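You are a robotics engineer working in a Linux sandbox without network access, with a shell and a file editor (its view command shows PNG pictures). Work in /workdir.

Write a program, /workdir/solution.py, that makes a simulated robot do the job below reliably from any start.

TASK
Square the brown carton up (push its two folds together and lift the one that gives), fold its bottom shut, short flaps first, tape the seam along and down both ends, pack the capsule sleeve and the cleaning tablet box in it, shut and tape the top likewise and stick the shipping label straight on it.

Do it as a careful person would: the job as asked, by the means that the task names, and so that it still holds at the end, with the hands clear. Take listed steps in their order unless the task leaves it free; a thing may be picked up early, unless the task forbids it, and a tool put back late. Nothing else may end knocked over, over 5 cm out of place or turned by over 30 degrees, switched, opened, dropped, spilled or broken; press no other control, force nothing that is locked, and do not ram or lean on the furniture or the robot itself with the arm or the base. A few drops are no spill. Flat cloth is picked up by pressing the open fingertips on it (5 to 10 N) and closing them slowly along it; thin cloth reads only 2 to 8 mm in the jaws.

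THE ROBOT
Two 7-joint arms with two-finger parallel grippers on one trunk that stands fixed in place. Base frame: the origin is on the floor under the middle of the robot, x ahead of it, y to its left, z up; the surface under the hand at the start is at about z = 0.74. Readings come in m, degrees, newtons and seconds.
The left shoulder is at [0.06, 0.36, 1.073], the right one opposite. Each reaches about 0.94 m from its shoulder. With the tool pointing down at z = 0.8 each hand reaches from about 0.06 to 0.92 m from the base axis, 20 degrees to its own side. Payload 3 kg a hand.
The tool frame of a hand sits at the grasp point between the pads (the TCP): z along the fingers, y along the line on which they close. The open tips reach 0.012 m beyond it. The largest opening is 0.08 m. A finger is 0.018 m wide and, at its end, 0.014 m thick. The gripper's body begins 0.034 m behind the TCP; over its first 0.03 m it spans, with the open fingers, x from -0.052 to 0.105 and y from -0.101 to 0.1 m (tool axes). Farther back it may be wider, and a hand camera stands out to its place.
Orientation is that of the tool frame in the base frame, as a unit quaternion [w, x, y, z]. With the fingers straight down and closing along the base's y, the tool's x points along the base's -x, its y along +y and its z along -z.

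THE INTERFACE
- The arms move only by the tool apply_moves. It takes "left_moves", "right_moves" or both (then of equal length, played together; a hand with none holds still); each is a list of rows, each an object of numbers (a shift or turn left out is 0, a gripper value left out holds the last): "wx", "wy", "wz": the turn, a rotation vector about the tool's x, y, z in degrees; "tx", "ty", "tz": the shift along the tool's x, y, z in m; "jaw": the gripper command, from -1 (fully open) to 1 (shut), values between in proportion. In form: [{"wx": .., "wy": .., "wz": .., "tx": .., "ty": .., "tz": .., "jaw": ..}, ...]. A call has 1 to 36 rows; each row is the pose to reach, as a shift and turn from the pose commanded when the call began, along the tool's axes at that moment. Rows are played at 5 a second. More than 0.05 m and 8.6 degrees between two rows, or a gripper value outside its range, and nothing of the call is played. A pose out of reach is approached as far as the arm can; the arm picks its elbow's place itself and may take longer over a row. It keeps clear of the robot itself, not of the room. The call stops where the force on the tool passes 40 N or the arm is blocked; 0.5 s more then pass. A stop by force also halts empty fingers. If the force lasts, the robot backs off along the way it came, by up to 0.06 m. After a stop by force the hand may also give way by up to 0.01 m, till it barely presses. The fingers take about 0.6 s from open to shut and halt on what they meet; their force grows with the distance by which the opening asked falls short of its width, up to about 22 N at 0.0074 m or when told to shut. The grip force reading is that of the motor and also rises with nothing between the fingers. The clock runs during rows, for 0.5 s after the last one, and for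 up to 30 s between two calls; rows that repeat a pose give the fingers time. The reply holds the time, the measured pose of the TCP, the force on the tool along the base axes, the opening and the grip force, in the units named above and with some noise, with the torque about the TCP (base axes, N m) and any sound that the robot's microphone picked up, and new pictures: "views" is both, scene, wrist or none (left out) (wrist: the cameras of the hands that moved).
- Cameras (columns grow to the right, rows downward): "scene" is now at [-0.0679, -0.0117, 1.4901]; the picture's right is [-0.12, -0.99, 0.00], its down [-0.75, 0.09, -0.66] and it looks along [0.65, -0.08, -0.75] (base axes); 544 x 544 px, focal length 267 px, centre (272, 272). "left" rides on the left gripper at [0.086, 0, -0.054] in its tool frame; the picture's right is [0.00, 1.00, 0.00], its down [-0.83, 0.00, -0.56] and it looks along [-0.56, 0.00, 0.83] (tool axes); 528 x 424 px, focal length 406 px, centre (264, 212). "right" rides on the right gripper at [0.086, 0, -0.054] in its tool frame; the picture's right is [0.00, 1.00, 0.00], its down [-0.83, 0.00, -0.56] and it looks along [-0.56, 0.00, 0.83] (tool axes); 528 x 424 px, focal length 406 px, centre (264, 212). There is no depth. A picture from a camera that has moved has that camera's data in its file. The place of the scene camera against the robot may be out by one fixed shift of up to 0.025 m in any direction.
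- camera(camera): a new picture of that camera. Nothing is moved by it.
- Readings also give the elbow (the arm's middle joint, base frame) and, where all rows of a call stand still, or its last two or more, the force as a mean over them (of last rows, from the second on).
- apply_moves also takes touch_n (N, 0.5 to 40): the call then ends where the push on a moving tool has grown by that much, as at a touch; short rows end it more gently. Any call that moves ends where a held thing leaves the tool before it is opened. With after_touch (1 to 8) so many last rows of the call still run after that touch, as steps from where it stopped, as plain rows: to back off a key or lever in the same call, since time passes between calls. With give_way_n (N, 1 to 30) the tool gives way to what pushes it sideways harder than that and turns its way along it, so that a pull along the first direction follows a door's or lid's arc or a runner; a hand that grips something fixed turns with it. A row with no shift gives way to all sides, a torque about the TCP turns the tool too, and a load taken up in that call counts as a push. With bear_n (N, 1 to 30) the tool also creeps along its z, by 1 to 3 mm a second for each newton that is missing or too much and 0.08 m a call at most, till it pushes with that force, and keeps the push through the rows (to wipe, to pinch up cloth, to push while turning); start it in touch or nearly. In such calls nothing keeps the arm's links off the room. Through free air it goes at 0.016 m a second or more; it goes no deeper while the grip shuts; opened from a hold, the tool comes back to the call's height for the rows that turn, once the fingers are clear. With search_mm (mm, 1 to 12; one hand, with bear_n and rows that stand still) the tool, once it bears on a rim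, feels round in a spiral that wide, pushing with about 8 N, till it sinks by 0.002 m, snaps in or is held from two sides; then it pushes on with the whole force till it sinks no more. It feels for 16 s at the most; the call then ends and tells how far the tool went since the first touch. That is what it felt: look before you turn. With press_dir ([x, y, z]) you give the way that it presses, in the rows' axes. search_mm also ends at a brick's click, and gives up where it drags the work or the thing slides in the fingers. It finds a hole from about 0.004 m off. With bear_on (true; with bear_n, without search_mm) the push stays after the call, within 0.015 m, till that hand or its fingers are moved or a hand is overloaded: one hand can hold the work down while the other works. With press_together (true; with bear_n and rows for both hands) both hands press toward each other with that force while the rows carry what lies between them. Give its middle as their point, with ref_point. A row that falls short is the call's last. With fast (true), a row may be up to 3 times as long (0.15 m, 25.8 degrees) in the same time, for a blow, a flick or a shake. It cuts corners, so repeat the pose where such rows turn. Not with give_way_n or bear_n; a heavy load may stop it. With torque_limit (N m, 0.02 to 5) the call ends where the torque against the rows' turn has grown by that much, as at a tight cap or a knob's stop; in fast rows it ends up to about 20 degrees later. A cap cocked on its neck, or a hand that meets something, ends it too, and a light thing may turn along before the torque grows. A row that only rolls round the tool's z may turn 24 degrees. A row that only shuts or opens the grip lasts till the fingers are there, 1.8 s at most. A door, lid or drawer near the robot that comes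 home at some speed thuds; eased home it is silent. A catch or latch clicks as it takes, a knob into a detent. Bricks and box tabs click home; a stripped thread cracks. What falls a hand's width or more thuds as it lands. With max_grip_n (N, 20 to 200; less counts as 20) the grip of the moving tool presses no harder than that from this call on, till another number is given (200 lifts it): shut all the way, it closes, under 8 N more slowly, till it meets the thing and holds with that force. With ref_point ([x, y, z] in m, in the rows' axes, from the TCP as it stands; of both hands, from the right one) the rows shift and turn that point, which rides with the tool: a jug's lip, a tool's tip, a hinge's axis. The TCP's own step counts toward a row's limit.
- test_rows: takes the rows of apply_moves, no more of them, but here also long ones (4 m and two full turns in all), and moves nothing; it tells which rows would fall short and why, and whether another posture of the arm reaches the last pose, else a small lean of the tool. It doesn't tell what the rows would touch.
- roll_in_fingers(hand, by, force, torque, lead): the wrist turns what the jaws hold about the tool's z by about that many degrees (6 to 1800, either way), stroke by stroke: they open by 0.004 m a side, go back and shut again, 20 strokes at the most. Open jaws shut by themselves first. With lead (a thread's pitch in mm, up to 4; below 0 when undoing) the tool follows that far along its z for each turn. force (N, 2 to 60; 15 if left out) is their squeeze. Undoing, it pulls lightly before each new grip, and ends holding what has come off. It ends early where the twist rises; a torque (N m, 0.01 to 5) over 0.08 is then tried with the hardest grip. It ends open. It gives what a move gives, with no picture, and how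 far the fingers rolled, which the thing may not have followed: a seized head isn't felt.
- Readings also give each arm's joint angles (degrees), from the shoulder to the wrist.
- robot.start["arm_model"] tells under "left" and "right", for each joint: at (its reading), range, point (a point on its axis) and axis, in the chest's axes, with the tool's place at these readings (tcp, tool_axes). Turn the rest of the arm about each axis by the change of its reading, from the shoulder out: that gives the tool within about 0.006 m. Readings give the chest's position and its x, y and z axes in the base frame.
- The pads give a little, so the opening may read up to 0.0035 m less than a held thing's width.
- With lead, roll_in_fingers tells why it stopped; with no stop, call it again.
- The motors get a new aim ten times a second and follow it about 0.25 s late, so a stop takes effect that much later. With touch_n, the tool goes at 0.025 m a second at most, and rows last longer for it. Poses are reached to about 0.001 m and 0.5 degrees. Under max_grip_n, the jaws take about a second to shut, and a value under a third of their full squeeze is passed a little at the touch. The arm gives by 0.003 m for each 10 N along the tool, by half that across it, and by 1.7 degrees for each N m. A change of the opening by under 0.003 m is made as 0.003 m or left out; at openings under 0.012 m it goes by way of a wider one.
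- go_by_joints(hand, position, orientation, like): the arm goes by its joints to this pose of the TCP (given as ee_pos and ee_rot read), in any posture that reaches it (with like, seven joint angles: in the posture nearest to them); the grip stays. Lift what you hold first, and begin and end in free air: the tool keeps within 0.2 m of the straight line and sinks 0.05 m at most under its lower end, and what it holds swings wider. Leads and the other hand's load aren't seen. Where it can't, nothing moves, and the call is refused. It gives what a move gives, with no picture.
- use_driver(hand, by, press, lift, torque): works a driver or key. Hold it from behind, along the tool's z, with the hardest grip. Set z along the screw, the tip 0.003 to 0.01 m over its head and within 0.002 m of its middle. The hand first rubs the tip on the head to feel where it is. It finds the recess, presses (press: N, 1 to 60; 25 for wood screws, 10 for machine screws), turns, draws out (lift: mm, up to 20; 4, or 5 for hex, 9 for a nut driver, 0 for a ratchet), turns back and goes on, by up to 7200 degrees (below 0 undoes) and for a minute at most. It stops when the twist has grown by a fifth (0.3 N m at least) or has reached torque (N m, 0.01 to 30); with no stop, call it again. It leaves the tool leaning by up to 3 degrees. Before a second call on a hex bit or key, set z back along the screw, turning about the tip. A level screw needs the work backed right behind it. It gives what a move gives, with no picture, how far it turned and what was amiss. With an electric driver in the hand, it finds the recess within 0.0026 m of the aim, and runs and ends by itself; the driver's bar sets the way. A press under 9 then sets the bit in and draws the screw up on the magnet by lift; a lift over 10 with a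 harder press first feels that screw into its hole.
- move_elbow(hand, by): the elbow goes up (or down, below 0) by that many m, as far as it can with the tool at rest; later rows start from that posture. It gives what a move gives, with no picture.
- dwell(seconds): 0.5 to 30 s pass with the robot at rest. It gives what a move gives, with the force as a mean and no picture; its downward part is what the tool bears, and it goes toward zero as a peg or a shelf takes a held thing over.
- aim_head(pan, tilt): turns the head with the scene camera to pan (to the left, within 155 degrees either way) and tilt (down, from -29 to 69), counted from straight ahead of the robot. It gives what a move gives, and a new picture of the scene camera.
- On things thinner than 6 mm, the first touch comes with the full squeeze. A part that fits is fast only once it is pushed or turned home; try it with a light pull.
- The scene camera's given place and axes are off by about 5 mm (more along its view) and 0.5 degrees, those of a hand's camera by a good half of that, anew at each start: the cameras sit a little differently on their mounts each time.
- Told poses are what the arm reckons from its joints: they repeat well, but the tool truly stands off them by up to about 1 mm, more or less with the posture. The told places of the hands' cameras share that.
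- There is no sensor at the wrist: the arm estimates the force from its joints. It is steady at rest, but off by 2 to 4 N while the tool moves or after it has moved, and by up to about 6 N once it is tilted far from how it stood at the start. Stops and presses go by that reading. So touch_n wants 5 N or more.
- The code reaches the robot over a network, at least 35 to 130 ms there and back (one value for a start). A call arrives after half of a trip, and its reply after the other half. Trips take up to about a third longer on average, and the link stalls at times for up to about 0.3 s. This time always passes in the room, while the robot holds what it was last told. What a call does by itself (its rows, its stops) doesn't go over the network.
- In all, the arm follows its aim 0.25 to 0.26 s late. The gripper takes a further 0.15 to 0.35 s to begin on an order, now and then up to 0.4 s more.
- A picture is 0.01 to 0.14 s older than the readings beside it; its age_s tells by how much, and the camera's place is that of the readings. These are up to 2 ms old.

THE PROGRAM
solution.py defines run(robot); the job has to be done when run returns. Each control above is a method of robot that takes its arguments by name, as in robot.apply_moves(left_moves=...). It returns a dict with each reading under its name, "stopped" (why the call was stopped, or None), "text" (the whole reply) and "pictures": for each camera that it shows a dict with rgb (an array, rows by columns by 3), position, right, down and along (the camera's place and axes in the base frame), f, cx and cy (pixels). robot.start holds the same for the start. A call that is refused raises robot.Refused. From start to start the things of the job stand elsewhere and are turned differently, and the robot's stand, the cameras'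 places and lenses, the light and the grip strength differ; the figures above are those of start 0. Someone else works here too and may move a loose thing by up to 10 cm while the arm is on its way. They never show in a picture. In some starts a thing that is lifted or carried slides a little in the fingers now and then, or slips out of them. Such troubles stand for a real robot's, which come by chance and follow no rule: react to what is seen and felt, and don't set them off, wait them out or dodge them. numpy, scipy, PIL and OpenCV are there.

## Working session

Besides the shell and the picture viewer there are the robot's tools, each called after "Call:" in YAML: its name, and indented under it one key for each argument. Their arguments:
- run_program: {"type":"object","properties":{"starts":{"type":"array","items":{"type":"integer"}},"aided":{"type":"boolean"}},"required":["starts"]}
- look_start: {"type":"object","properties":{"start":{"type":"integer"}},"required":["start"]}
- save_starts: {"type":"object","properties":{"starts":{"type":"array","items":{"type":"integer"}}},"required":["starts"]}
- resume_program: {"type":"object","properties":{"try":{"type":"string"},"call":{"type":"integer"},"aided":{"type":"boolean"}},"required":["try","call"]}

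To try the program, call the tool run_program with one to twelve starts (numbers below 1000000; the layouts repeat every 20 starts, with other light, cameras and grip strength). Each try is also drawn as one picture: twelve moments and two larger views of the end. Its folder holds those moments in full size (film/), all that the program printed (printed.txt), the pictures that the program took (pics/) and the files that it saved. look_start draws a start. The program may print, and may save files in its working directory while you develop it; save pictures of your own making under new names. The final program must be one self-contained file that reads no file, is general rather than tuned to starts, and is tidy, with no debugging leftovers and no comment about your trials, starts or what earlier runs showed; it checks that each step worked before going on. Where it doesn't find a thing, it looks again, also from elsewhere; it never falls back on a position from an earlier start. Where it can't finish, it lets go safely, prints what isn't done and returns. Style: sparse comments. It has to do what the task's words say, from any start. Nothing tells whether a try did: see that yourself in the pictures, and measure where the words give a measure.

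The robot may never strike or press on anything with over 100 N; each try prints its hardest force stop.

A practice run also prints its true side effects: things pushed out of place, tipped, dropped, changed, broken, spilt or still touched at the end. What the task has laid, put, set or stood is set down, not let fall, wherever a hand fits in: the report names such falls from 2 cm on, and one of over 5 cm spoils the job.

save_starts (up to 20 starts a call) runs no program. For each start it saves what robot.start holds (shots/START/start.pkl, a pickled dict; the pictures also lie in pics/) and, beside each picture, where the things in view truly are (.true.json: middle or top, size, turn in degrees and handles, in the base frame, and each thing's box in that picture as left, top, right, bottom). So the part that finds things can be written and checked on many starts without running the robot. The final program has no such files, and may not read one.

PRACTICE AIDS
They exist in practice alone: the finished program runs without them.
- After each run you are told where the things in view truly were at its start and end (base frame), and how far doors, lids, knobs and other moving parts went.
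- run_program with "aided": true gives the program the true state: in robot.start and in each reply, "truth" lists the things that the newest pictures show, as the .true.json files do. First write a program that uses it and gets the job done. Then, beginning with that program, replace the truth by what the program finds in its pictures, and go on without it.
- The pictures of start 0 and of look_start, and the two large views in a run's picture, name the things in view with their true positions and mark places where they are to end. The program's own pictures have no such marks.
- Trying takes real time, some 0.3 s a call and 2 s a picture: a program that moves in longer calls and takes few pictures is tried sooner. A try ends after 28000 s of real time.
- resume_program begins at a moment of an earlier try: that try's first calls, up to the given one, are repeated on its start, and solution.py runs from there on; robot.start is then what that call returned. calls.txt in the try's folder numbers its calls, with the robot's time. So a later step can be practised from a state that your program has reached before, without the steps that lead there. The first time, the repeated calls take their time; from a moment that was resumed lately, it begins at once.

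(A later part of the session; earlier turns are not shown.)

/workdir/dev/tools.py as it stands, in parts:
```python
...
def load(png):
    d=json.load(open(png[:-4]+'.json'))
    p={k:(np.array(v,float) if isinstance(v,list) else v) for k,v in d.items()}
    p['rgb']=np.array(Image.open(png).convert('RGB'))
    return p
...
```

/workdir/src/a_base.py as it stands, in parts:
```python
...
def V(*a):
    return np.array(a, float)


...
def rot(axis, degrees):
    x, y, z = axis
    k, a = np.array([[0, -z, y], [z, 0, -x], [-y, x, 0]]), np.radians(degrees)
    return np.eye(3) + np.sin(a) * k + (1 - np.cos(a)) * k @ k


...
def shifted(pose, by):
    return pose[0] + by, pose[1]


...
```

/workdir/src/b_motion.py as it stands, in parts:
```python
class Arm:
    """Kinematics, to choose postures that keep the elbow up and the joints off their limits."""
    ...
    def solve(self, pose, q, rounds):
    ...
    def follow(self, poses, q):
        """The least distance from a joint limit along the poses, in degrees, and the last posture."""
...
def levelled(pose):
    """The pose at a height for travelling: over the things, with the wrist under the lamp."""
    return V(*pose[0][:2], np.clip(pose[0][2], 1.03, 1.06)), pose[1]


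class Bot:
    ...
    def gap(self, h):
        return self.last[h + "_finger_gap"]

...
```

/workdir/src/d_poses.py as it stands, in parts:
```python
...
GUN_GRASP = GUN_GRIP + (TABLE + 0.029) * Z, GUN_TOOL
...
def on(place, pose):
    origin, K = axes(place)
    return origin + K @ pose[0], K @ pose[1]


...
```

Call:
resume_program:
  try: "100_start121"
  call: 326
  aided: true

```text
start 121: the program ran to its end; ended at 1220 s after 207 calls; force stops 1, the hardest at 66 N; side effects: capsule sleeve was let fall 2 cm into its place; picture: runs/104_start121/film.png
truly, at the start (base frame, m): capsule sleeve middle [0.601, 0.11, 0.76], turned -64.0 degrees; brown carton inside top [0.351, 0.055, 0.813], turned -68.0 degrees; cleaning tablet box middle [0.61, -0.183, 0.757], turned -57.0 degrees; shipping label middle [0.474, 0.31, 0.815], turned -96.0 degrees; long dark post middle [0.565, 0.455, 0.832], turned -90.0 degrees; label feeder middle [0.5, 0.307, 0.777], turned -96.0 degrees; long dark post middle [0.565, 0.505, 0.832], turned -90.0 degrees; leaflet middle [0.801, -0.138, 0.873], turned -97.0 degrees; brass thumb nut middle [0.485, 0.46, 0.75], turned -90.0 degrees; short pale post middle [0.565, 0.555, 0.818], turned -90.0 degrees; brown carton left top flap middle [0.457, 0.131, 0.748], turned to 0.0 degrees (shut 90.0, open 0.0); brass thumb nut middle [0.485, 0.515, 0.75], turned -90.0 degrees; post rack middle [0.565, 0.53, 0.758], turned -90.0 degrees; brown carton front top flap middle [0.472, 0.105, 0.742], turned to 0.0 degrees (shut 90.0, open 0.0); short pale post middle [0.565, 0.605, 0.818], turned -90.0 degrees; brown carton back top flap middle [0.525, -0.025, 0.751], turned to 0.0 degrees (shut 90.0, open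 0.0)
truly, at the end (base frame, m): brown carton middle [0.487, -0.048, 0.792], turned -89.0 degrees; shipping label middle [0.474, 0.31, 0.815], turned -96.0 degrees; folded orange t-shirt middle [0.472, -0.585, 0.791], turned -90.0 degrees; long dark post middle [0.565, 0.455, 0.832], turned -90.0 degrees; label feeder middle [0.5, 0.307, 0.777], turned -96.0 degrees; red tape gun middle [0.348, -0.36, 0.767], turned 78.0 degrees; long dark post middle [0.565, 0.505, 0.832], turned -90.0 degrees; folded orange t-shirt middle [0.472, -0.59, 0.771], turned -89.0 degrees; brass thumb nut middle [0.485, 0.46, 0.75], turned -90.0 degrees; folded orange t-shirt middle [0.471, -0.583, 0.75], turned -91.0 degrees; brass thumb nut middle [0.485, 0.515, 0.75], turned -90.0 degrees; short pale post middle [0.565, 0.555, 0.818], turned -90.0 degrees; pale shelf middle [0.37, 0.57, 0.745], turned -90.0 degrees; post rack middle [0.565, 0.53, 0.758], turned -90.0 degrees; short pale post middle [0.565, 0.605, 0.818], turned -90.0 degrees; brown carton left top flap middle [0.414, 0.018, 0.841], turned to 86.4 degrees (shut 90.0, open 0.0)
truly, parts that move: brown carton left top flap turns from 90 (shut) to 0 (open) degrees: 0 at the start, 0 to 90 on the way, 86.4 at the end; brown carton front top flap turns from 90 (shut) to 0 (open) degrees: 0 at the start, 0 to 90.3 on the way, 45.2 at the end; brown carton back top flap turns from 90 (shut) to 0 (open) degrees: 0 at the start, 0 to 90.3 on the way, 44.8 at the end; brown carton right top flap turns from 90 (shut) to 0 (open) degrees: 86.1 at the start, 86.1 to 90 on the way, 86.3 at the end; brown carton back wall turns from 90 (shut) to 0 (open) degrees: 90.1 at the start, 90.1 to 90.2 on the way, 90.2 at the end; brown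 carton left wall turns from 90 (shut) to 0 (open) degrees: 89.9 at the start, 89.8 to 89.9 on the way, 89.8 at the end; brown carton front bottom flap turns from 90 (shut) to 0 (open) degrees: 90.1 at the start, 90 to 90.1 on the way, 90 at the end; brown carton right wall turns from 90 (shut) to 0 (open) degrees: 89.9 at the start, 89.8 to 89.9 on the way, 89.8 at the end
 ! 449 right hand out of reach, approached as far as the arm can: row 1 (row 1: joint 3, 4 at its end (1 is at the shoulder); short by 0.034 m and 0.0 degrees)
  car 0.417 -0.057 [-0.9 85.  48. ] m0.91 err 1 0 0.2 bt45 bw90 lt86 lw90
  tap 0.326 -0.357 [3.8] m0.86 err -2 0 0.8 
  confirm car [-1 1 2] 0.7983
  hold [ 69 25 -10 133 37 -6 -22] [-1 0 9] 0.0000
  confirm tap [-2 0 0] 0.8555
  ! 479 right hand out of reach, approached as far as the arm can: row 4 (row 4: the arm can't take that pose from this posture; short by 0.041 m and 0.0 degrees)
Trouble in the step 'tape the top': the right arm fell short
  TROUBLE c479 ['tape', 'take_gun', 'move', 'move_all', 'play']
[(array([ 0.419, -0.112,  0.86 ]), [69.2, 25.0, -9.6, 132.6, 36.9, -5.7, -21.9]), (array([ 0.404, -0.353,  0.857]), [73.0, -3.1, -55.0, 166.2, 78.3, -6.9, -65.4])]
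  ! 489 right hand out of reach, approached as far as the arm can: row 4 (row 4: the arm can't take that pose from this posture; short by 0.042 m and 0.0 degrees)
  ! 490 right hand out of reach, approached as far as the arm can: row 1 (row 1: the arm can't take that pose from this posture; short by 0.041 m and 0.0 degrees)
  car 0.416 -0.054 [-0.2 85.  48.8] m0.92 err 0 0 0.3 bt45 bw90 lt86 lw90
  tap 0.326 -0.356 [3.8] m0.86 err -2 1 0.8 
  confirm car [-2 -1 2] 0.7801
  hold [ 69 25 -9 133 36 -6 -20] [ 0 -2 8] 0.1000
  confirm tap [0. 0. 0.] 0.8164
  ! 520 right hand out of reach, approached as far as the arm can: row 4 (row 4: the arm can't take that pose from this posture; short by 0.043 m and 0.0 degrees)
Trouble in the step 'tape the top': the right arm fell short
  TROUBLE c520 ['tape', 'take_gun', 'move', 'move_all', 'play']
[(array([ 0.417, -0.109,  0.86 ]), [68.9, 24.7, -9.4, 133.3, 36.1, -6.2, -20.5]), (array([ 0.404, -0.352,  0.858]), [63.8, -2.9, -45.7, 166.8, 75.4, -6.5, -62.2])]
  ! 523 heard: thud
  ! 523 stopped in row 9 (right hand): the held thing left the tool; the commanded pose is now the measured 
  SLID 523 gun [-37.  17.  14.] [106.  -5. 225.] 68.0 172
  SLID 524 gun [106.  -5. 225.] [123.  -2. 236.] 78.0 176
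  SLID 525 gun [123.  -2. 236.] [210.   2. 210.] 78.0 176
  SLID 526 gun [210.   2. 210.] [204.   2. 190.] 78.0 176
  ! 527 stopped in row 8 (right hand): the force on the tool passed its limit at 66 N (the readings are from
  SLID 527 gun [204.   2. 190.] [47. -2. 31.] 78.0 176
  SLID 528 gun [47. -2. 31.] [115.  -3. 239.] 78.0 176
  SLID 529 gun [115.  -3. 239.] [ 32.  99. 293.] 78.0 176
GAVE UP 14
```

```bash
cd /workdir; cut -c1-230 runs/104_start121/log.txt | head -48
```

```text
14 tape the top t0 c326
  J 328 l 55 -8 -9 129 15 65 35 > -2 -42 2 158 2 63 -1 low 1.04 lamp 0.10
  tap 0.326 -0.357 [3.4] m0.86 err -3 1 0.4 
  J 334 l -2 -42 2 158 2 63 -1 > 78 -36 -53 158 -50 26 22 low 1.02 lamp 0.18
  confirm car [-2 -2 4] 0.7066
  hold [ 70 26 -12 132 36 -5 -19] [-3 -3 6] 0.1000
  J 341 r -15 -38 -2 156 -2 62 -16 > -3 -25 4 156 4 31 -6 low 1.02 lamp 0.95
  confirm tap [-2 0 0] 0.8669
  ! 347 right hand out of reach, approached as far as the arm can: row 4 (row 4: the arm can't take that pose from this posture; short by 0.041 m and 0.0 degrees)
  TROUBLE c347 ['tape', 'take_gun', 'move', 'move_all', 'play']
[(array([ 0.428, -0.111,  0.86 ]), [70.5, 25.6, -11.9, 131.7, 35.8, -4.7, -19.3]), (array([ 0.405, -0.354,  0.858]), [64.1, -2.9, -46.3, 166.7, 75.5, -6.7, -62.2])]
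  J 352 r -38 -57 42 167 49 53 -38 > -3 -25 4 156 5 31 -6 low 1.02 lamp 0.95
  ! 357 right hand out of reach, approached as far as the arm can: row 4 (row 4: the arm can't take that pose from this posture; short by 0.042 m and 0.0 degrees)
  ! 358 right hand out of reach, approached as far as the arm can: row 1 (row 1: the arm can't take that pose from this posture; short by 0.041 m and 0.0 degrees)
  J 359 r -110 4 128 166 78 -7 -65 > -16 -38 -2 156 -1 63 -16 low 0.83 lamp 0.95
  J 362 l 123 2 -71 134 -6 17 13 > -2 -42 2 158 2 64 -2 low 0.99 lamp 0.13
  J 365 l -2 -42 2 158 2 64 -2 > 37 -22 -4 142 13 69 24 low 1.04 lamp 0.13
  car 0.423 -0.047 [ 4. 85. 48.] m0.91 err 1 0 0.3 bt45 bw90 lt86 lw90
  J 369 l 42 -7 4 128 17 66 34 > -2 -42 2 158 2 64 -2 low 1.04 lamp 0.10
  tap 0.326 -0.357 [3.8] m0.86 err -3 0 0.8 
  J 375 l -2 -42 2 158 2 64 -2 > 81 -38 -55 157 -55 28 29 low 1.02 lamp 0.18
  confirm car [-0.75 0.75 0. ] 0.8071
  hold [ 72 25 -15 134 30 -6 -11] [ 1 -2 7] 0.1000
  J 382 r -15 -38 -2 156 -2 62 -16 > -3 -25 4 156 5 31 -7 low 1.02 lamp 0.95
  confirm tap [-3 0 0] 0.8367
  ! 388 right hand out of reach, approached as far as the arm can: row 4 (row 4: the arm can't take that pose from this posture; short by 0.041 m and 0.0 degrees)
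  TROUBLE c388 ['tape', 'take_gun', 'move', 'move_all', 'play']
[(array([ 0.428, -0.102,  0.86 ]), [72.4, 25.2, -14.8, 133.6, 30.0, -5.5, -11.1]), (array([ 0.404, -0.354,  0.858]), [66.6, -3.6, -49.2, 167.1, 74.3, -6.6, -61.9])]
  J 393 r -37 -57 42 167 49 53 -37 > -3 -25 4 156 4 31 -6 low 1.02 lamp 0.95
  ! 398 right hand out of reach, approached as far as the arm can: row 7 (row 7: joint 5, 6 at its end (1 is at the shoulder); short by 0.015 m and 1.0 degrees)
  ! 399 right hand out of reach, approached as far as the arm can: row 1 (row 1: joint 5, 6 at its end (1 is at the shoulder); short by 0.023 m and 0.0 degrees)
  J 400 r -85 8 91 130 165 -33 -167 > -16 -38 -2 156 -1 62 -17 low 0.96 lamp 0.95
  J 403 l 133 0 -82 135 -14 18 22 > -2 -42 2 158 2 64 -1 low 0.98 lamp 0.13
  J 406 l -2 -42 2 158 2 64 -1 > 37 -22 -4 143 12 69 24 low 1.04 lamp 0.13
  car 0.421 -0.040 [ 6.2 80.  48. ] m0.91 err 1 1 0.3 bt45 bw90 lt86 lw90
  confirm car [ 0 -3 0] 0.9015
  MOVED cap calls 414 415 t988 [ 0.449 -0.028  0.767] [ 0.449 -0.053  0.767] tcp 0.13>0.13
  MOVED tab calls 414 415 t988 [ 0.399 -0.061  0.765] [ 0.394 -0.077  0.765] tcp 0.12>0.12
  car 0.419 -0.059 [-2.  85.  47.5] m0.92 err 1 1 0.2 bt45 bw90 lt86 lw90
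  J 421 l 43 -7 4 128 17 65 35 > -2 -42 2 158 2 64 -2 low 1.04 lamp 0.11
  tap 0.327 -0.356 [3.7] m0.86 err -2 1 0.7 
  J 427 l -2 -42 2 158 2 64 -2 > 76 -37 -51 159 -46 25 16 low 1.01 lamp 0.17
  confirm car [-2 1 2] 0.7897
  hold [ 68 25 -8 132 42 -5 -28] [-2 -2 8] 0.1000
  confirm tap [-3 0 0] 0.8680
  ! 438 right hand out of reach, approached as far as the arm can: row 4 (row 4: the arm can't take that pose from this posture; short by 0.041 m and 0.0 degrees)
  TROUBLE c438 ['tape', 'take_gun', 'move', 'move_all', 'play']
[(array([ 0.419, -0.114,  0.86 ]), [68.2, 25.3, -8.0, 131.5, 41.8, -5.4, -27.7]), (array([ 0.405, -0.353,  0.858]), [66.8, -3.5, -49.3, 167.2, 73.7, -6.8, -61.1])]
```

```bash
cd /workdir
cat > dev/k9.py <<'E'
import pickle,glob,sys
exec(''.join(open(f).read() for f in sorted(glob.glob('/workdir/src/[a-f]_*.py'))))
np.set_printoptions(precision=3,suppress=True,linewidth=200)
st=pickle.load(open('/workdir/runs/100_start121/state14.pkl','rb'))
arm=Arm(st['start']['arm_model'][R],np.array(st['start']['chest position']))
def elbow(q):
    r, t, points = np.eye(3), np.zeros(3), []
    for point, axis, angle in zip(arm.points, arm.axes, np.degrees(q - arm.q0)):
        points.append(r @ point + t); m = rot(r@axis, angle)
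        r, t = m @ r, m @ (t - points[-1]) + points[-1]
    return points[3]
rng=np.random.default_rng(0)
for gun in ((0.326,-0.357,3),(0.35,-0.44,5),(0.34,-0.49,16)):
    pose=on(gun,GUN_GRASP); above=shifted(pose,0.05*Z)
    for dx in (0.05,0.11):
        high=shifted(pose,V(dx,0,0.24)); out=[]
        for _ in range(150):
            q=rng.uniform(arm.low,arm.high); q[1]=abs(q[1])*rng.choice([-1,1])
            q,miss=arm.solve(pose,q,60)
            if miss>1e-3 or abs(q[0])>2: continue
            m,q2=arm.follow([pose,above,high,levelled(high)],q)
            out.append((m,np.degrees(q).round(),np.degrees(q2).round(),elbow(q).round(2),elbow(q2).round(2)))
        print(gun,dx)
        for o in sorted(out,key=lambda o:-o[0])[:5]: print('  ',round(o[0]),*o[1:])
E
python dev/k9.py
```

```text
(0.326, -0.357, 3) 0.05
   6 [ 95.  49. -63. 161. 125.  38. -83.] [ 134.   53. -131.  162.   53.   52.  -40.] [ 0.11 -0.09  1.25] [-0.05 -0.16  1.31]
   6 [ -94.   50.   63.  161. -125.   37.   78.] [-133.   53.  130.  162.  -53.   51.   35.] [ 0.11 -0.63  1.25] [-0.04 -0.57  1.31]
   6 [-86. -48. 117. 161. 125.  37. -84.] [-45. -52.  48. 162.  53.  51. -39.] [ 0.11 -0.1   1.26] [-0.05 -0.16  1.31]
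   5 [-81. -55. 115. 162. 125.  43. -78.] [-50. -57.  52. 161.  58.  56. -43.] [ 0.09 -0.07  1.23] [-0.04 -0.14  1.29]
   5 [-87. -46. 117. 161. 126.  36. -85.] [-44. -52.  48. 162.  52.  51. -39.] [ 0.12 -0.1   1.26] [-0.05 -0.17  1.31]
(0.326, -0.357, 3) 0.11
   9 [ 91.  44. -62. 161. 126.  33. -88.] [ 126.   41. -124.  152.   51.   46.  -38.] [ 0.13 -0.11  1.27] [ 0.01 -0.18  1.34]
   9 [ -93.   48.   62.  161. -126.   36.   80.] [-121.   44.  121.  152.  -54.   48.   35.] [ 0.12 -0.62  1.26] [ 0.02 -0.56  1.33]
   9 [  93.  -41. -120.  160. -127.   30.   86.] [ 57. -42. -57. 152. -52.  46.  34.] [ 0.14 -0.6   1.28] [ 0.02 -0.55  1.34]
   8 [  86.  -50. -117.  161. -125.   37.   78.] [ 60. -46. -60. 152. -55.  49.  36.] [ 0.11 -0.63  1.25] [ 0.02 -0.57  1.32]
   8 [ -97.   54.   64.  162. -125.   41.   75.] [-117.   50.  118.  151.  -59.   52.   39.] [ 0.1  -0.64  1.23] [ 0.03 -0.58  1.31]
(0.35, -0.44, 5) 0.05
   11 [-101.  -56.  113.  158.  120.   49.  -94.] [-72. -55.  58. 155.  63.  61. -61.] [ 0.19 -0.1   1.22] [ 0.05 -0.12  1.29]
   11 [-100.  -58.  113.  158.  121.   50.  -93.] [-73. -56.  59. 155.  65.  62. -62.] [ 0.18 -0.09  1.22] [ 0.06 -0.11  1.28]
   11 [-102.  -54.  114.  158.  120.   47.  -95.] [-70. -53.  57. 155.  62.  59. -60.] [ 0.19 -0.11  1.23] [ 0.05 -0.13  1.3 ]
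   11 [  69.  -63. -116.  157. -120.   42.   50.] [ 49. -59. -62. 155. -60.  57.  25.] [ 0.02 -0.66  1.19] [-0.05 -0.6   1.27]
   11 [  69.  -62. -116.  157. -120.   42.   50.] [ 49. -59. -61. 155. -60.  56.  25.] [ 0.02 -0.66  1.19] [-0.05 -0.6   1.27]
(0.35, -0.44, 5) 0.11
   14 [  69.   41.  -61.  156.  119.   36. -103.] [ 108.   36. -119.  147.   53.   47.  -53.] [ 0.21 -0.16  1.28] [ 0.08 -0.19  1.35]
   14 [-110.  -43.  118.  156.  119.   37. -102.] [-73. -38.  62. 146.  55.  49. -54.] [ 0.21 -0.16  1.28] [ 0.08 -0.18  1.35]
   13 [-114.  -38.  121.  156.  119.   32. -106.] [-73. -37.  61. 146.  54.  48. -53.] [ 0.22 -0.18  1.3 ] [ 0.08 -0.19  1.35]
   13 [-108.   57.   63.  157. -119.   37.   53.] [-120.   50.  111.  146.  -59.   52.   25.] [ 0.04 -0.66  1.21] [ 0.02 -0.59  1.3 ]
   13 [  65.   37.  -58.  156.  119.   31. -106.] [ 106.   38. -118.  146.   55.   49.  -54.] [ 0.22 -0.19  1.3 ] [ 0.08 -0.18  1.35]
(0.34, -0.49, 16) 0.05
   12 [-111.  -54.  112.  158.  116.   54. -113.] [-81. -54.  57. 154.  64.  67. -80.] [ 0.23 -0.13  1.23] [ 0.09 -0.12  1.29]
   12 [  71.   57.  -69.  158.  117.   57. -111.] [  97.   57. -122.  153.   66.   70.  -81.] [ 0.22 -0.12  1.22] [ 0.1  -0.11  1.28]
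   12 [-111.  -53.  112.  158.  116.   53. -113.] [-81. -54.  57. 154.  64.  66. -80.] [ 0.23 -0.13  1.24] [ 0.09 -0.12  1.3 ]
   12 [  69.   54.  -68.  158.  116.   54. -113.] [  99.   54. -123.  154.   64.   67.  -80.] [ 0.23 -0.13  1.23] [ 0.09 -0.12  1.29]
   12 [  55.  -73. -116.  157. -115.   48.   21.] [ 49. -70. -66. 154. -63.  65.   9.] [-0.06 -0.66  1.13] [-0.07 -0.62  1.21]
(0.34, -0.49, 16) 0.11
   13 [  56.   36.  -60.  156.  113.   37. -121.] [ 100.   37. -120.  145.   56.   53.  -72.] [ 0.24 -0.22  1.3 ] [ 0.1  -0.19  1.35]
   13 [ -37.   21.   22.  147.  129.    2. -162.] [-80. -37.  60. 145.  56.  53. -72.] [ 0.23 -0.44  1.34] [ 0.1  -0.19  1.35]
   13 [  72.  -49. -123.  154. -113.   24.   34.] [ 50. -44. -67. 147. -46.  46.  -0.] [ 0.04 -0.64  1.25] [-0.01 -0.56  1.32]
   13 [  72.  -49. -123.  154. -113.   24.   34.] [ 50. -44. -67. 147. -45.  45.  -0.] [ 0.04 -0.64  1.25] [-0.01 -0.56  1.32]
   13 [  58.  -68. -117.  157. -114.   43.   23.] [ 60. -63. -72. 145. -63.  61.  11.] [-0.04 -0.66  1.15] [-0.01 -0.63  1.24]
```

```bash
cd /workdir && ls && wc -l src/*.py && cat mkdev.py && cat x.sh && cat src/a_base.py
```

```text
__pycache__
b.sh
dev
log.txt
mk.sh
mkdev.py
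pics
runs
shots
solution.py
src
src_ctx10a
src_ctx9a
start0
x.sh
   94 src/a_base.py
  200 src/b_motion.py
  260 src/c_vision.py
  157 src/d_poses.py
  233 src/e_plan.py
  465 src/f_job.py
    9 src/g_run.py
  165 src/z_dev.py
 1583 total
#!/usr/bin/env python
# mkdev.py FIRST LAST [run folder prefix]
import os,sys,glob,pickle,zlib,base64
first,last=int(sys.argv[1]),int(sys.argv[2]); state=''; call=0
if len(sys.argv)>3:
    d=glob.glob(f'/workdir/runs/{sys.argv[3]}*')[0]; raw=open(glob.glob(f'{d}/**/state{first}.pkl',recursive=True)[0],'rb').read()
    state=base64.b64encode(zlib.compress(raw)).decode(); call=pickle.loads(raw)['call']; print(d.split('/')[-1],'call',call)
s=''.join(open(f).read() for f in sorted(glob.glob('/workdir/src/[a-f]_*.py')))+open('/workdir/src/z_dev.py').read().replace('#STATE',f'FIRST, LAST, CALL0, TRIES, STATE = {first}, {last}, {call}, {os.environ.get("TRIES", 2)}, "{state}"')
open('/workdir/solution.py','w').write(s); compile(s,'s','exec')
#!/bin/bash
# x.sh file [FIRST prefix]: dev build + experiment file (redefines run or Job methods)
/workdir/mkdev.py ${2:-0} ${3:-17} $4 && cat $1 >> /workdir/solution.py && python -m py_compile /workdir/solution.py
import collections
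import contextlib
import itertools
from functools import partial

import cv2
import numpy as np
from scipy import ndimage
from scipy.spatial.transform import Rotation, Slerp

X, Y, Z = np.eye(3)
L, R = "left", "right"
HANDS = (L, R)
SIDE, OTHER = {L: 1, R: -1}, {L: R, R: L}
TABLE, MIDDLE = 0.74, -0.08

# A place is (x, y, yaw). The carton's x runs across its seam, its y along it.
HALF = np.array([0.0735, 0.1035, 0.0528])
FLAP = 0.071
UPSIDE_DOWN, LYING, UPRIGHT = TABLE + 0.121, TABLE + 0.0735, TABLE + 0.053
SLEEVE, TABLETS, GUN, LABEL, CARTON = "capsule sleeve", "tablet box", "tape gun", "label", "carton"
SIZE = {SLEEVE: (0.15, 0.04, 0.04), TABLETS: (0.11, 0.045, 0.035)}
LABEL_HALF, LABEL_Z, LABEL_ACROSS = (0.057, 0.038), TABLE + 0.075, 0.028


class Failed(Exception):
    pass


class FellShort(Failed):
    pass


def V(*a):
    return np.array(a, float)


def unit(v):
    return np.asarray(v, float) / np.linalg.norm(v)


def rot(axis, degrees):
    x, y, z = axis
    k, a = np.array([[0, -z, y], [z, 0, -x], [-y, x, 0]]), np.radians(degrees)
    return np.eye(3) + np.sin(a) * k + (1 - np.cos(a)) * k @ k


def frame(z, x):
    z = unit(z)
    x = unit(x - z * (x @ z))
    return np.column_stack([x, np.cross(z, x), z])


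def down(yaw=0.0):
    return rot(Z, yaw) @ np.diag([-1.0, 1.0, -1.0])


def turn_between(a, b):
    return np.degrees(np.arccos(np.clip((np.trace(a.T @ b) - 1) / 2, -1, 1)))


def wrap(angle, period=360):
    return (angle + period / 2) % period - period / 2


def ramp(x, a, b):
    return float(np.clip((x - a) / (b - a), 0, 1))


def steps(a, b, size):
    return np.linspace(a, b, int(np.ceil(abs(b - a) / size)) + 1)[1:]


def part_way(a, b, k):
    return np.asarray(a) + (np.asarray(b) - a) * k


def axes(place, z=0.0):
    return V(place[0], place[1], z), rot(Z, place[2])


def placed(points, place):
    origin, K = axes(place)
    return origin + points @ K.T


def shifted(pose, by):
    return pose[0] + by, pose[1]


def block(xs, ys, zs):
    return np.array(list(itertools.product(xs, ys, zs)), float)
```

```bash
cd /workdir && cat src/b_motion.py
```

```text
class Arm:
    """Kinematics, to choose postures that keep the elbow up and the joints off their limits."""

    def __init__(self, model, chest):
        self.q0 = np.radians(model["at"])
        self.low, self.high = np.radians(model["range"]).T
        self.low[3] = max(self.low[3], np.radians(35))
        self.points = np.array(model["point"]) + chest
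        self.axes = np.array([unit(a) for a in model["axis"]])
        self.tcp = np.array(model["tcp"]) + chest
        self.tool = Rotation.from_matrix(np.array(model["tool_axes"]).T).as_matrix()

    def forward(self, q):
        r, t, points, spins = np.eye(3), np.zeros(3), [], []
        for point, axis, angle in zip(self.points, self.axes, np.degrees(q - self.q0)):
            points.append(r @ point + t)
            spins.append(r @ axis)
            m = rot(spins[-1], angle)
            r, t = m @ r, m @ (t - points[-1]) + points[-1]
        p = r @ self.tcp + t
        return p, r @ self.tool, np.vstack([np.cross(spins, p - points).T, 0.3 * np.transpose(spins)])

    def solve(self, pose, q, rounds):
        for _ in range(rounds):
            at, tool, jac = self.forward(q)
            miss = np.r_[pose[0] - at, 0.3 * Rotation.from_matrix(pose[1] @ tool.T).as_rotvec()]
            if np.linalg.norm(miss) < 3e-4:
                break
            dq = jac.T @ np.linalg.solve(jac @ jac.T + 1e-4 * np.eye(6), miss)
            q = np.clip(q + dq * min(1, 0.4 / abs(dq).max()), self.low, self.high)
        return q, np.linalg.norm(miss)

    def follow(self, poses, q):
        """The least distance from a joint limit along the poses, in degrees, and the last posture."""
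        least = 180.0
        for pose in poses[:1] + path(poses[0], poses[1:], 0.07, 16):
            q, miss = self.solve(pose, q, 12)
            least = min(least, np.degrees(np.minimum(q - self.low, self.high - q)).min() - 1000 * miss)
            if least < -10:
                break
        return least, q

    def posture(self, poses):
        """A natural posture at poses[0] from which the arm can follow them all, and its margin."""
        found = []
        for twist, roll in itertools.product((0, 70, -70), (-150, -45, 60)):
            q = np.radians([20, 10, 0, 130, twist, 60, roll])
            for _ in range(3):
                q[2] = 0
                q, miss = self.solve(poses[0], q, 15)
            if all(abs(q - other).max() > 0.3 for other in found):
                found.append(q)
        margins = [self.follow(poses, q)[0] for q in found]
        costs = [abs(q[2]) + abs(q[0]) / 2 + max(0, abs(q[4]) - 1.8) + max(0, -q[5]) / 2 - min(m, 20) / 50 + 3 * (m < 0)
                 for q, m in zip(found, margins)]
        return found[np.argmin(costs)], margins[np.argmin(costs)]

    def leading_to(self, poses, like):
        """The posture at poses[0] from which the arm gets to the last pose with its hand rolled as in `like`."""
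        q = np.radians(like)
        for _ in range(10):
            q = self.solve(poses[-1], np.r_[q[:6], np.radians(like[6])], 15)[0]
        return self.follow(poses[::-1], q)[::-1]


def between(a, b, shares):
    turns = Slerp([0, 1], Rotation.from_matrix([a[1], b[1]]))(shares).as_matrix()
    return [(a[0] + (b[0] - a[0]) * k, r) for k, r in zip(shares, turns)]


def path(start, poses, step, turn=8.0):
    out = []
    for a, b in zip([start, *poses], poses):
        n = int(max(np.linalg.norm(b[0] - a[0]) / step, turn_between(a[1], b[1]) / turn) + 0.99)
        out += between(a, b, np.linspace(0, 1, n + 1)[1:]) if n else []
    return out or list(poses[-1:])


def levelled(pose):
    """The pose at a height for travelling: over the things, with the wrist under the lamp."""
    return V(*pose[0][:2], np.clip(pose[0][2], 1.03, 1.06)), pose[1]


class Bot:
    def __init__(self, robot):
        self.robot, self.last, self.heard = robot, robot.start, ""
        self.arms = {h: Arm(robot.start["arm_model"][h], np.array(robot.start["chest position"])) for h in HANDS}
        self.aim = {h: self.pose(h) for h in HANDS}

    def pose(self, h):
        w, x, y, z = self.last[h + "_ee_rot"]
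        return V(*self.last[h + "_ee_pos"]), Rotation.from_quat([x, y, z, w]).as_matrix()

    def force(self, h):
        return V(*self.last[h + "_contact_force"])

    def joints(self, h):
        return np.radians(self.last[h + "_joint angles"])

    def gap(self, h):
        return self.last[h + "_finger_gap"]

    def sync(self, *hands):
        self.aim.update({h: self.pose(h) for h in hands})

    def take(self, reply, touching=False):
        self.last = reply
        self.heard += " ".join(line for line in reply["text"].split("\n") if "heard" in line)
        if reply["stopped"]:
            self.sync(*HANDS)
            if not touching:
                raise Failed(f"the arm was stopped: {reply['stopped']}")

    def rows(self, h, poses, gaps):
        at, tool = self.aim[h]
        rows = []
        for (p, r), gap in zip(poses, gaps):
            move = (*tool.T @ (p - at), *np.degrees(Rotation.from_matrix(tool.T @ r).as_rotvec()))
            rows.append(dict(zip(("tx", "ty", "tz", "wx", "wy", "wz"), map(float, move))))
            if gap is not None:
                rows[-1]["jaw"] = float(np.clip(1 - gap / 0.04, -1, 1))
        return rows

    def play(self, paths, gaps=None, **options):
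        """Plays one pose a row for each hand in paths; gaps holds an opening, or one for each row."""
        count = max(map(len, paths.values()))
        paths = {h: poses + poses[-1:] * (count - len(poses)) for h, poses in paths.items()}
        gaps = {h: np.broadcast_to((gaps or {}).get(h), count) for h in paths}
        for i in range(0, count, 36):
            moves = {h + "_moves": self.rows(h, poses[i:i + 36], gaps[h][i:]) for h, poses in paths.items()}
            self.aim.update({h: poses[i:i + 36][-1] for h, poses in paths.items()})
            self.take(self.robot.apply_moves(**moves, **options), "touch_n" in options)
            if self.last["stopped"]:
                return
            for h in paths:
                (p, r), (aim, tool) = self.pose(h), self.aim[h]
                if np.linalg.norm(p - aim) > 0.015 or turn_between(r, tool) > 6:
                    self.sync(*HANDS)
                    raise FellShort(f"the {h} arm fell short")

    def creep(self, h, *poses, step=0.004, gap=None, **options):
        self.play({h: path(self.aim[h], poses, step)}, {h: gap}, **options)

    def lower(self, h, pose, slack=0.004):
        self.creep(h, pose, step=0.005, touch_n=10)
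        if np.linalg.norm(self.aim[h][0] - pose[0]) > slack:
            raise Failed(f"the {h} hand met something")

    def move_all(self, routes, gaps=None, step=0.045):
        paths = {}
        for h, poses in routes.items():
            *early, before, end = [self.aim[h]] + path(self.aim[h], poses, step)
            paths[h] = (early + [before])[1:] + between(before, end, (0.6, 0.9, 1.0))
        self.play(paths, gaps)

    def move(self, h, *poses, step=0.045, gap=None):
        self.move_all({h: poses}, {h: gap}, step)

    def jaws(self, h, gap):
        self.play({h: [self.aim[h]] * 6}, {h: gap})

    def dwell(self, seconds):
        self.take(self.robot.dwell(seconds=seconds))

    def turn_joints(self, h, pose, posture):
        x, y, z, w = Rotation.from_matrix(pose[1]).as_quat().tolist()
        try:
            reply = self.robot.go_by_joints(hand=h, position=pose[0].tolist(), orientation=[w, x, y, z], like=np.degrees(posture).tolist())
        except self.robot.Refused:
            way = [self.arms[h].forward(part_way(self.joints(h), posture, k)) for k in steps(0, 0.9, 0.1)]
            return self.move(h, *map(levelled, way), pose)
        self.aim[h] = pose
        self.take(reply)

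    def enter(self, routes, gaps=None, like=None):
        """Takes each hand over the things to the first of its poses, in a posture that suits them all."""
        ways = {}
        for h in sorted(routes, key=lambda h: abs(self.aim[h][0][1] - MIDDLE)):
            arm, poses = self.arms[h], [levelled(routes[h][0]), *routes[h]]
            best, margin = arm.posture(poses) if like is None else arm.leading_to(poses, like)
            x, y, _ = poses[0][0]
            for share in (1, 0.6, 0.3, 0):
                aside = shifted(poses[0], share * V(min(0, 0.5 - x), SIDE[h] * max(0, 0.2 - SIDE[h] * (y - MIDDLE)), 0))
                slack, posture = arm.follow([poses[0], aside], best)
                if slack > 5:
                    break
            way = [levelled(self.aim[h])] + [aside] * (len(routes) > 1)
            on_the_way, q = arm.follow([self.aim[h], *way, poses[0]], self.joints(h))
            if on_the_way < 2 or abs(q - best).max() > (0.1 if like else 0.35) or arm.follow(poses, q)[0] < min(15, margin - 2):
                with contextlib.suppress(FellShort):
                    self.move(h, way[0])
                self.turn_joints(h, aside, posture)
                way = []
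            elif len(routes) > 1:
                self.move(h, *way)
                way = []
            ways[h] = way + poses[:2]
        self.move_all(ways, gaps)
```

```bash
cd /workdir && cat src/c_vision.py
```

```text
CAMERA_AT = V(0.086, 0, -0.054)
CAMERA_AXES = np.array([[0, 1, 0], [-0.8264, 0, -0.5631], [-0.5631, 0, 0.8264]])
# Two edges at which a finger's dark tip meets its white shank: tool frame, y from the pad.
FINGER_EDGES = np.array([[[0.009, 0.0091, 0.0093], [0.009, 0.0091, -0.0053]], [[0.009, 0.008, -0.0053], [0.0, 0.0082, -0.0053]]])


def disc(x, y, radius, zs):
    return np.array([(x + radius * np.cos(a), y + radius * np.sin(a), z) for a in np.arange(16) * np.pi / 8 for z in zs])


def flat_shape():
    return [block((-0.121, 0.121), (-0.1715, 0.1715), (TABLE, TABLE + 0.008))]


def tube_shape(lean=0.0, far=0.121):
    points = block((-0.121, far), (-HALF[1], HALF[1]), (TABLE, TABLE + 2 * HALF[0]))
    return [points + np.outer(points[:, 2] - LYING, np.tan(np.radians(lean)) * Y)]


def box_shape(z, short=90.0, long=90.0):
    """The standing carton with its middle at height z and its upper flaps folded in by these angles."""
    parts = [block((-HALF[0], HALF[0]), (-HALF[1], HALF[1]), (TABLE, z + 0.05))]
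    for angle, out, reach, width, up in ((short, Y, 0.1025, 0.068, 0.0465), (long, X, 0.0725, 0.1, 0.051)):
        a = np.radians(min(angle, 90))
        for s in (-1, 1):
            parts.append(np.array([(z + up + d * np.cos(a)) * Z + s * (reach - d * np.sin(a)) * out + w * np.cross(Z, out)
                                   for d in (0, FLAP) for w in (-width, width)]))
    return parts


def gun_shape():
    return [block((-0.058, 0.069), (-0.01, 0.01), (TABLE + 0.016, TABLE + 0.042)), disc(0.13, 0.026, 0.037, [TABLE + 0.055])]


def goods_shape(name):
    length, width, height = SIZE[name]
    return [block((-length / 2, length / 2), (-width / 2, width / 2), (TABLE, TABLE + height))]


def label_shape(z=LABEL_Z):
    return [block((-LABEL_HALF[0], LABEL_HALF[0]), (-LABEL_HALF[1], LABEL_HALF[1]), [z])]


def feeder_shape():
    return [block((-0.034, 0.086), (-0.059, 0.059), (TABLE, LABEL_Z - 0.001))] + label_shape()


def within(x, low, high, soft=0.05):
    return np.clip(0.5 + np.minimum(x - low, high - x) / (2 * soft), 0, 1)


def climb(score, start, stride, halvings):
    at, stride = np.array(start, float), np.array(stride, float)
    best = score(at)
    for _ in range(halvings):
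        for _ in range(12):
            before = best
            for move in (*np.diag(stride), *np.diag(-stride)):
                rating = score(at + move)
                if rating > best:
                    at, best = at + move, rating
            if best == before:
                break
        stride /= 2
    return at, best


def greys(picture, blur):
    return cv2.GaussianBlur(np.log(picture["rgb"].astype(np.float32).mean(2) + 8), (0, 0), blur)


def pixels_at(image, picture, rays):
    pixels = rays[..., :2] / rays[..., 2:] * picture["f"] + (picture["cx"], picture["cy"]) - 0.5
    return cv2.remap(image, np.float32(pixels), None, cv2.INTER_LINEAR, borderMode=cv2.BORDER_REPLICATE)


class Lens:
    """What is learnt about one camera: the table's tint in it, and how it sits off its told place."""

    def __init__(self):
        self.tint, self.shift, self.tilt = None, np.zeros(3), np.eye(3)

    def place(self, picture):
        told = np.array([picture["right"], picture["down"], picture["along"]], float)
        return np.array(picture["position"]) + self.shift @ told, self.tilt @ told

    def calibrate(self, pictures, gap):
        for _ in range(2):
            self.find_shift(pictures, gap)
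            self.find_tilt(pictures)
        self.find_shift(pictures, gap)

    def find_shift(self, pictures, gap):
        picture, grey = pictures[0], np.mean([greys(picture, 0.8) for picture in pictures], 0)
        edge = np.vstack([np.linspace(*ends, 16)[1:-1] for ends in FINGER_EDGES]) + gap / 2 * Y
        sides = [(np.vstack([edge + k * Y, (edge + k * Y) * (1, -1, 1)]) - CAMERA_AT) @ CAMERA_AXES.T for k in (4e-4, -4e-4)]

        def contrast(shifts):
            light, dark = (pixels_at(grey, picture, (points - np.reshape(shifts, (-1, 1, 3))) @ self.tilt.T) for points in sides)
            return np.clip(light - dark, -1, 1.2).mean(1)

        across = np.linspace(-0.007, 0.007, 29)
        shifts = block(across, across, 2 * across)
        shift, rating = climb(lambda v: contrast(v)[0], shifts[contrast(shifts).argmax()], (3e-4, 3e-4, 6e-4), 4)
        if rating > 0.4:
            self.shift = shift

    def find_tilt(self, pictures):
        """Two pictures from one place, rolled about the line of sight, agree only under the true tilt."""
        details = [greys(picture, 1.2) - greys(picture, 5) for picture in pictures]
        (eye, axes_now), across = self.place(pictures[0]), np.linspace(-0.36, 0.36, 140)
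        rays = block(across, across, [1])
        rays = rays[np.hypot(*rays.T[:2]) < 0.36] @ axes_now
        points = eye + rays * (TABLE - eye[2]) / rays[:, 2:]

        def agreement(angles):
            self.tilt = rot(X, angles[0]) @ rot(Y, angles[1])
            places = [self.place(picture) for picture in pictures]
            return np.corrcoef([pixels_at(detail, picture, (points[None] - at) @ turn.T)[0]
                                for detail, picture, (at, turn) in zip(details, pictures, places)])[0, 1]

        angles, rating = climb(agreement, (0, 0), (0.3, 0.3), 6)
        agreement(angles * (rating > 0.5))


class View:
    def __init__(self, picture, lens, edge=0.0, gap=0.08):
        self.eye, self.axes = lens.place(picture)
        self.f, self.centre = picture["f"], V(picture["cx"], picture["cy"]) - 0.5
        self.rgb = rgb = cv2.GaussianBlur(picture["rgb"].astype(np.float32), (0, 0), 0.7) + 4
        self.shape = rgb.shape[:2]
        tint = np.log(rgb[..., ::2] / rgb[..., 1:2])
        ground = self.on_plane(np.dstack(np.indices(self.shape)[::-1]), TABLE)
        fingers = [block((-0.011, 0.011), (s * (gap / 2 - 0.003), s * (gap / 2 + 0.024)), (0.014, -0.034)) for s in (-1, 1)]
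        fingers = self.draw([self.eye + ((part - CAMERA_AT) @ CAMERA_AXES.T - lens.shift) @ self.axes for part in fingers], (0, 0, 0))
        self.over_table = (ground[..., 0] > edge) & (fingers == 0)
        if lens.tint is None:
            sample = tint[(abs(ground[..., 0] - 0.6) < 0.22) & (abs(ground[..., 1]) < 0.6)]
            sample = sample[within(sample[:, 1] - sample[:, 0], 0.1, 0.7) > 0.5]
            lens.tint = np.median(sample, 0)
            for _ in range(3):
                lens.tint = np.median(sample[np.linalg.norm(sample - lens.tint, axis=1) < 0.1], 0)
        red, blue = np.moveaxis(tint - lens.tint, 2, 0)
        self.table = within(red, -0.17, 0.07, 0.025) * within(blue, -0.07, 0.2, 0.025)
        self.light = rgb[..., 1] / min(165, np.median(rgb[..., 1][self.table >= min(0.5, self.table.max())]))
        neutral = within(red, 0.05, 0.3, 0.025) * within(blue, -0.32, -0.05, 0.025)
        bright = within(self.light, 1.35, 9, 0.15)
        self.colours = {
            CARTON: within(red, 0.2, 0.85) * within(blue, -1.6, -0.3),
            GUN: within(red, 0.88, 3, 0.1) * within(blue, -0.62, 0.1, 0.1),
            "purple": within(red, 0.25, 2) * within(blue, 0.1, 2),
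            "stripe": within(red, -3, -0.3) * within(blue, 0.1, 2),
            "grey": neutral,
            LABEL: neutral * bright}
        glare = bright * within(red, 0.05, 0.6) * within(blue, -0.28, 2)
        self.colours[SLEEVE] = np.maximum(self.colours["purple"], glare)
        self.colours[TABLETS] = np.maximum(within(red, -3, -0.17), neutral * within(self.light, 0.55, 9, 0.1))
        scale = self.f / abs(self.eye[2] - TABLE)
        inner = ndimage.distance_transform_edt(cv2.blur(self.table, (5, 5)) < 0.5) > 0.07 * scale
        large = ndimage.distance_transform_edt(~inner) < 0.07 * scale + 2 if inner.any() else inner
        self.weights = {SLEEVE: 1 - 0.5 * glare}
        self.colours[TABLETS] = np.maximum(self.colours[TABLETS] * ~large, within(red, -3, -0.17))
        for name, size in ((SLEEVE, 0.008), (TABLETS, 0.005), (LABEL, 0.008)):
            k = int(size * scale) // 2 * 2 + 3
            self.colours[name] = cv2.morphologyEx(self.colours[name], cv2.MORPH_CLOSE, np.ones((k, k)))

    def project(self, points):
        d = (points - self.eye) @ self.axes.T
        return self.centre + self.f * d[..., :2] / np.maximum(d[..., 2:], 0.02)

    def on_plane(self, pixels, z):
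        rays = (pixels - self.centre) / self.f @ self.axes[:2] + self.axes[2]
        return self.eye + rays * (z - self.eye[2]) / np.minimum(rays[..., 2:], -1e-3)

    def sample(self, image, points):
        return cv2.remap(np.float32(image), np.float32(self.project(points)), None, cv2.INTER_LINEAR)

    def draw(self, parts, place):
        mask = np.zeros(self.shape, np.uint8)
        for part in parts:
            cv2.fillConvexPoly(mask, cv2.convexHull(np.int32(16 * self.project(placed(part, place)))), 1, shift=4)
        return mask

    def evidence(self, colour):
        """For each pixel, how much it speaks for (above 0) or against a thing of this colour being there."""
        own, weight = self.colours[colour], self.weights.get(colour, 1)
        against = 1.0 if colour == LABEL else 0.25 + 0.75 * self.table
        return cv2.GaussianBlur(np.float32((own * weight - (1 - own) * against) * self.over_table), (0, 0), 1.0)

    def fit(self, colour, shape, guesses, stride=(0.016, 0.016, 8), halvings=7, whole=True):
        """Lays the outline of shape(*rest) over that colour. Gives (x, y, yaw, *rest) and the match, at most 1."""
        evidence = self.evidence(colour)

        def score(v):
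            mask = self.draw(shape(*v[3:]), v)
            return cv2.mean(evidence, mask)[0] * cv2.countNonZero(mask)

        rough = max((climb(score, guess, stride, 2) for guess in guesses), key=lambda result: result[1])[0]
        best = climb(score, rough, np.array(stride) / 4, halvings - 2)[0]
        parts = shape(*best[3:])
        return best, self.match(colour, parts, best) * (self.share_seen(parts, best) if whole else 1)

    def match(self, colour, parts, place):
        inside, own = self.draw(parts, place), np.float32(self.colours[colour])
        rim = cv2.dilate(inside, np.ones((11, 11))) - cv2.dilate(inside, np.ones((3, 3)))
        return cv2.mean(own, inside * self.over_table)[0] * (1 - cv2.mean(own, rim * self.over_table)[0])

    def share_seen(self, parts, place):
        pixels = self.project(placed(np.vstack(parts), place))
        return np.mean(np.all((pixels > -10) & (pixels < V(*self.shape[::-1]) + 10), axis=1))

    def holds(self, name, carton):
        opening = self.draw([block((-0.07, 0.07), (-0.1, 0.1), [UPRIGHT + 0.05])], carton)
        colour = self.colours["purple"] if name == SLEEVE else self.colours["grey"] * (self.light > 0.4)
        return cv2.mean(np.float32(colour), opening)[0] > 0.045

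    def tape_contrast(self, carton, side, z):
        """How much the middle of an end wall differs in colour from its flanks at this height."""
        def colour(xs):
            points = placed(block(xs, [side * HALF[1]], z + np.linspace(-0.005, 0.005, 11)), carton)
            return np.log(self.sample(self.rgb, points[None])[0].mean(0))

        middle, flank = np.linspace(-0.01, 0.01, 21), np.linspace(0.04, 0.055, 16)
        return np.linalg.norm(colour(middle) - (colour(flank) + colour(-flank)) / 2)

    def table_starts(self):
        """For lines across the table, the x at which its top begins."""
        xs, ys = np.arange(0.1, 0.5, 0.002), np.arange(-0.6, 0.5, 0.02)
        points = block(xs, ys, [TABLE]).reshape(len(xs), len(ys), 3)
        top = self.sample(self.table, points) > 0.5
        first = np.argmax(ndimage.binary_opening(top, np.ones((12, 1))), 0)
        in_sight = self.sample(np.ones(self.shape), points)[first - 4, np.arange(len(ys))] > 0.99
        return list(xs[first][in_sight & (first > 4)])

    def blobs(self, colour, z, least):
        """The middles, at height z, of the largest patches of a colour within reach."""
        mask = np.uint8((self.colours[colour] > 0.5) & self.over_table)
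        _, _, stats, middles = cv2.connectedComponentsWithStats(mask)
        points = self.on_plane(middles[1:], z)
        areas = stats[1:, 4] * (np.linalg.norm(points - self.eye, axis=1) / self.f) ** 2
        good = (areas > least) & (points[:, 0] < 0.85) & (abs(points[:, 1]) < 0.65)
        return points[good][np.argsort(-areas[good])][:5]

    def search(self, name, shape):
        """Looks all over the picture for a thing. Gives the best match and its place."""
        colour, least, turns = {CARTON: (CARTON, 0.012, (-45, 0, 45)), GUN: (GUN, 0.0012, range(0, 360, 30)),
                                SLEEVE: ("purple", 0.0004, (0, 45, 90, 135)), TABLETS: ("stripe", 0.0001, (0, 45, 90, 135)),
                                LABEL: (LABEL, 0.002, (-60, 0, 60))}[name]
        rated = [(0.0, None)]
        for middle in self.blobs(colour, np.vstack(shape())[:, 2].mean(), least):
            offset = V(0.11, 0.02, 0) * (name == GUN)
            place, match = self.fit(name, shape, [(*(middle - rot(Z, a) @ offset)[:2], a) for a in turns], halvings=6)
            place[2] = wrap(place[2], 360 if name == GUN else 180)
            if name == LABEL:
                rim = self.draw(feeder_shape(), place) - self.draw(label_shape(), place)
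                match *= cv2.mean(np.float32((self.light < 1.25) & (self.colours["grey"] + (self.light < 0.45) > 0.3)), rim)[0]
            rated.append((match, place))
        return max(rated, key=lambda result: result[0])
```

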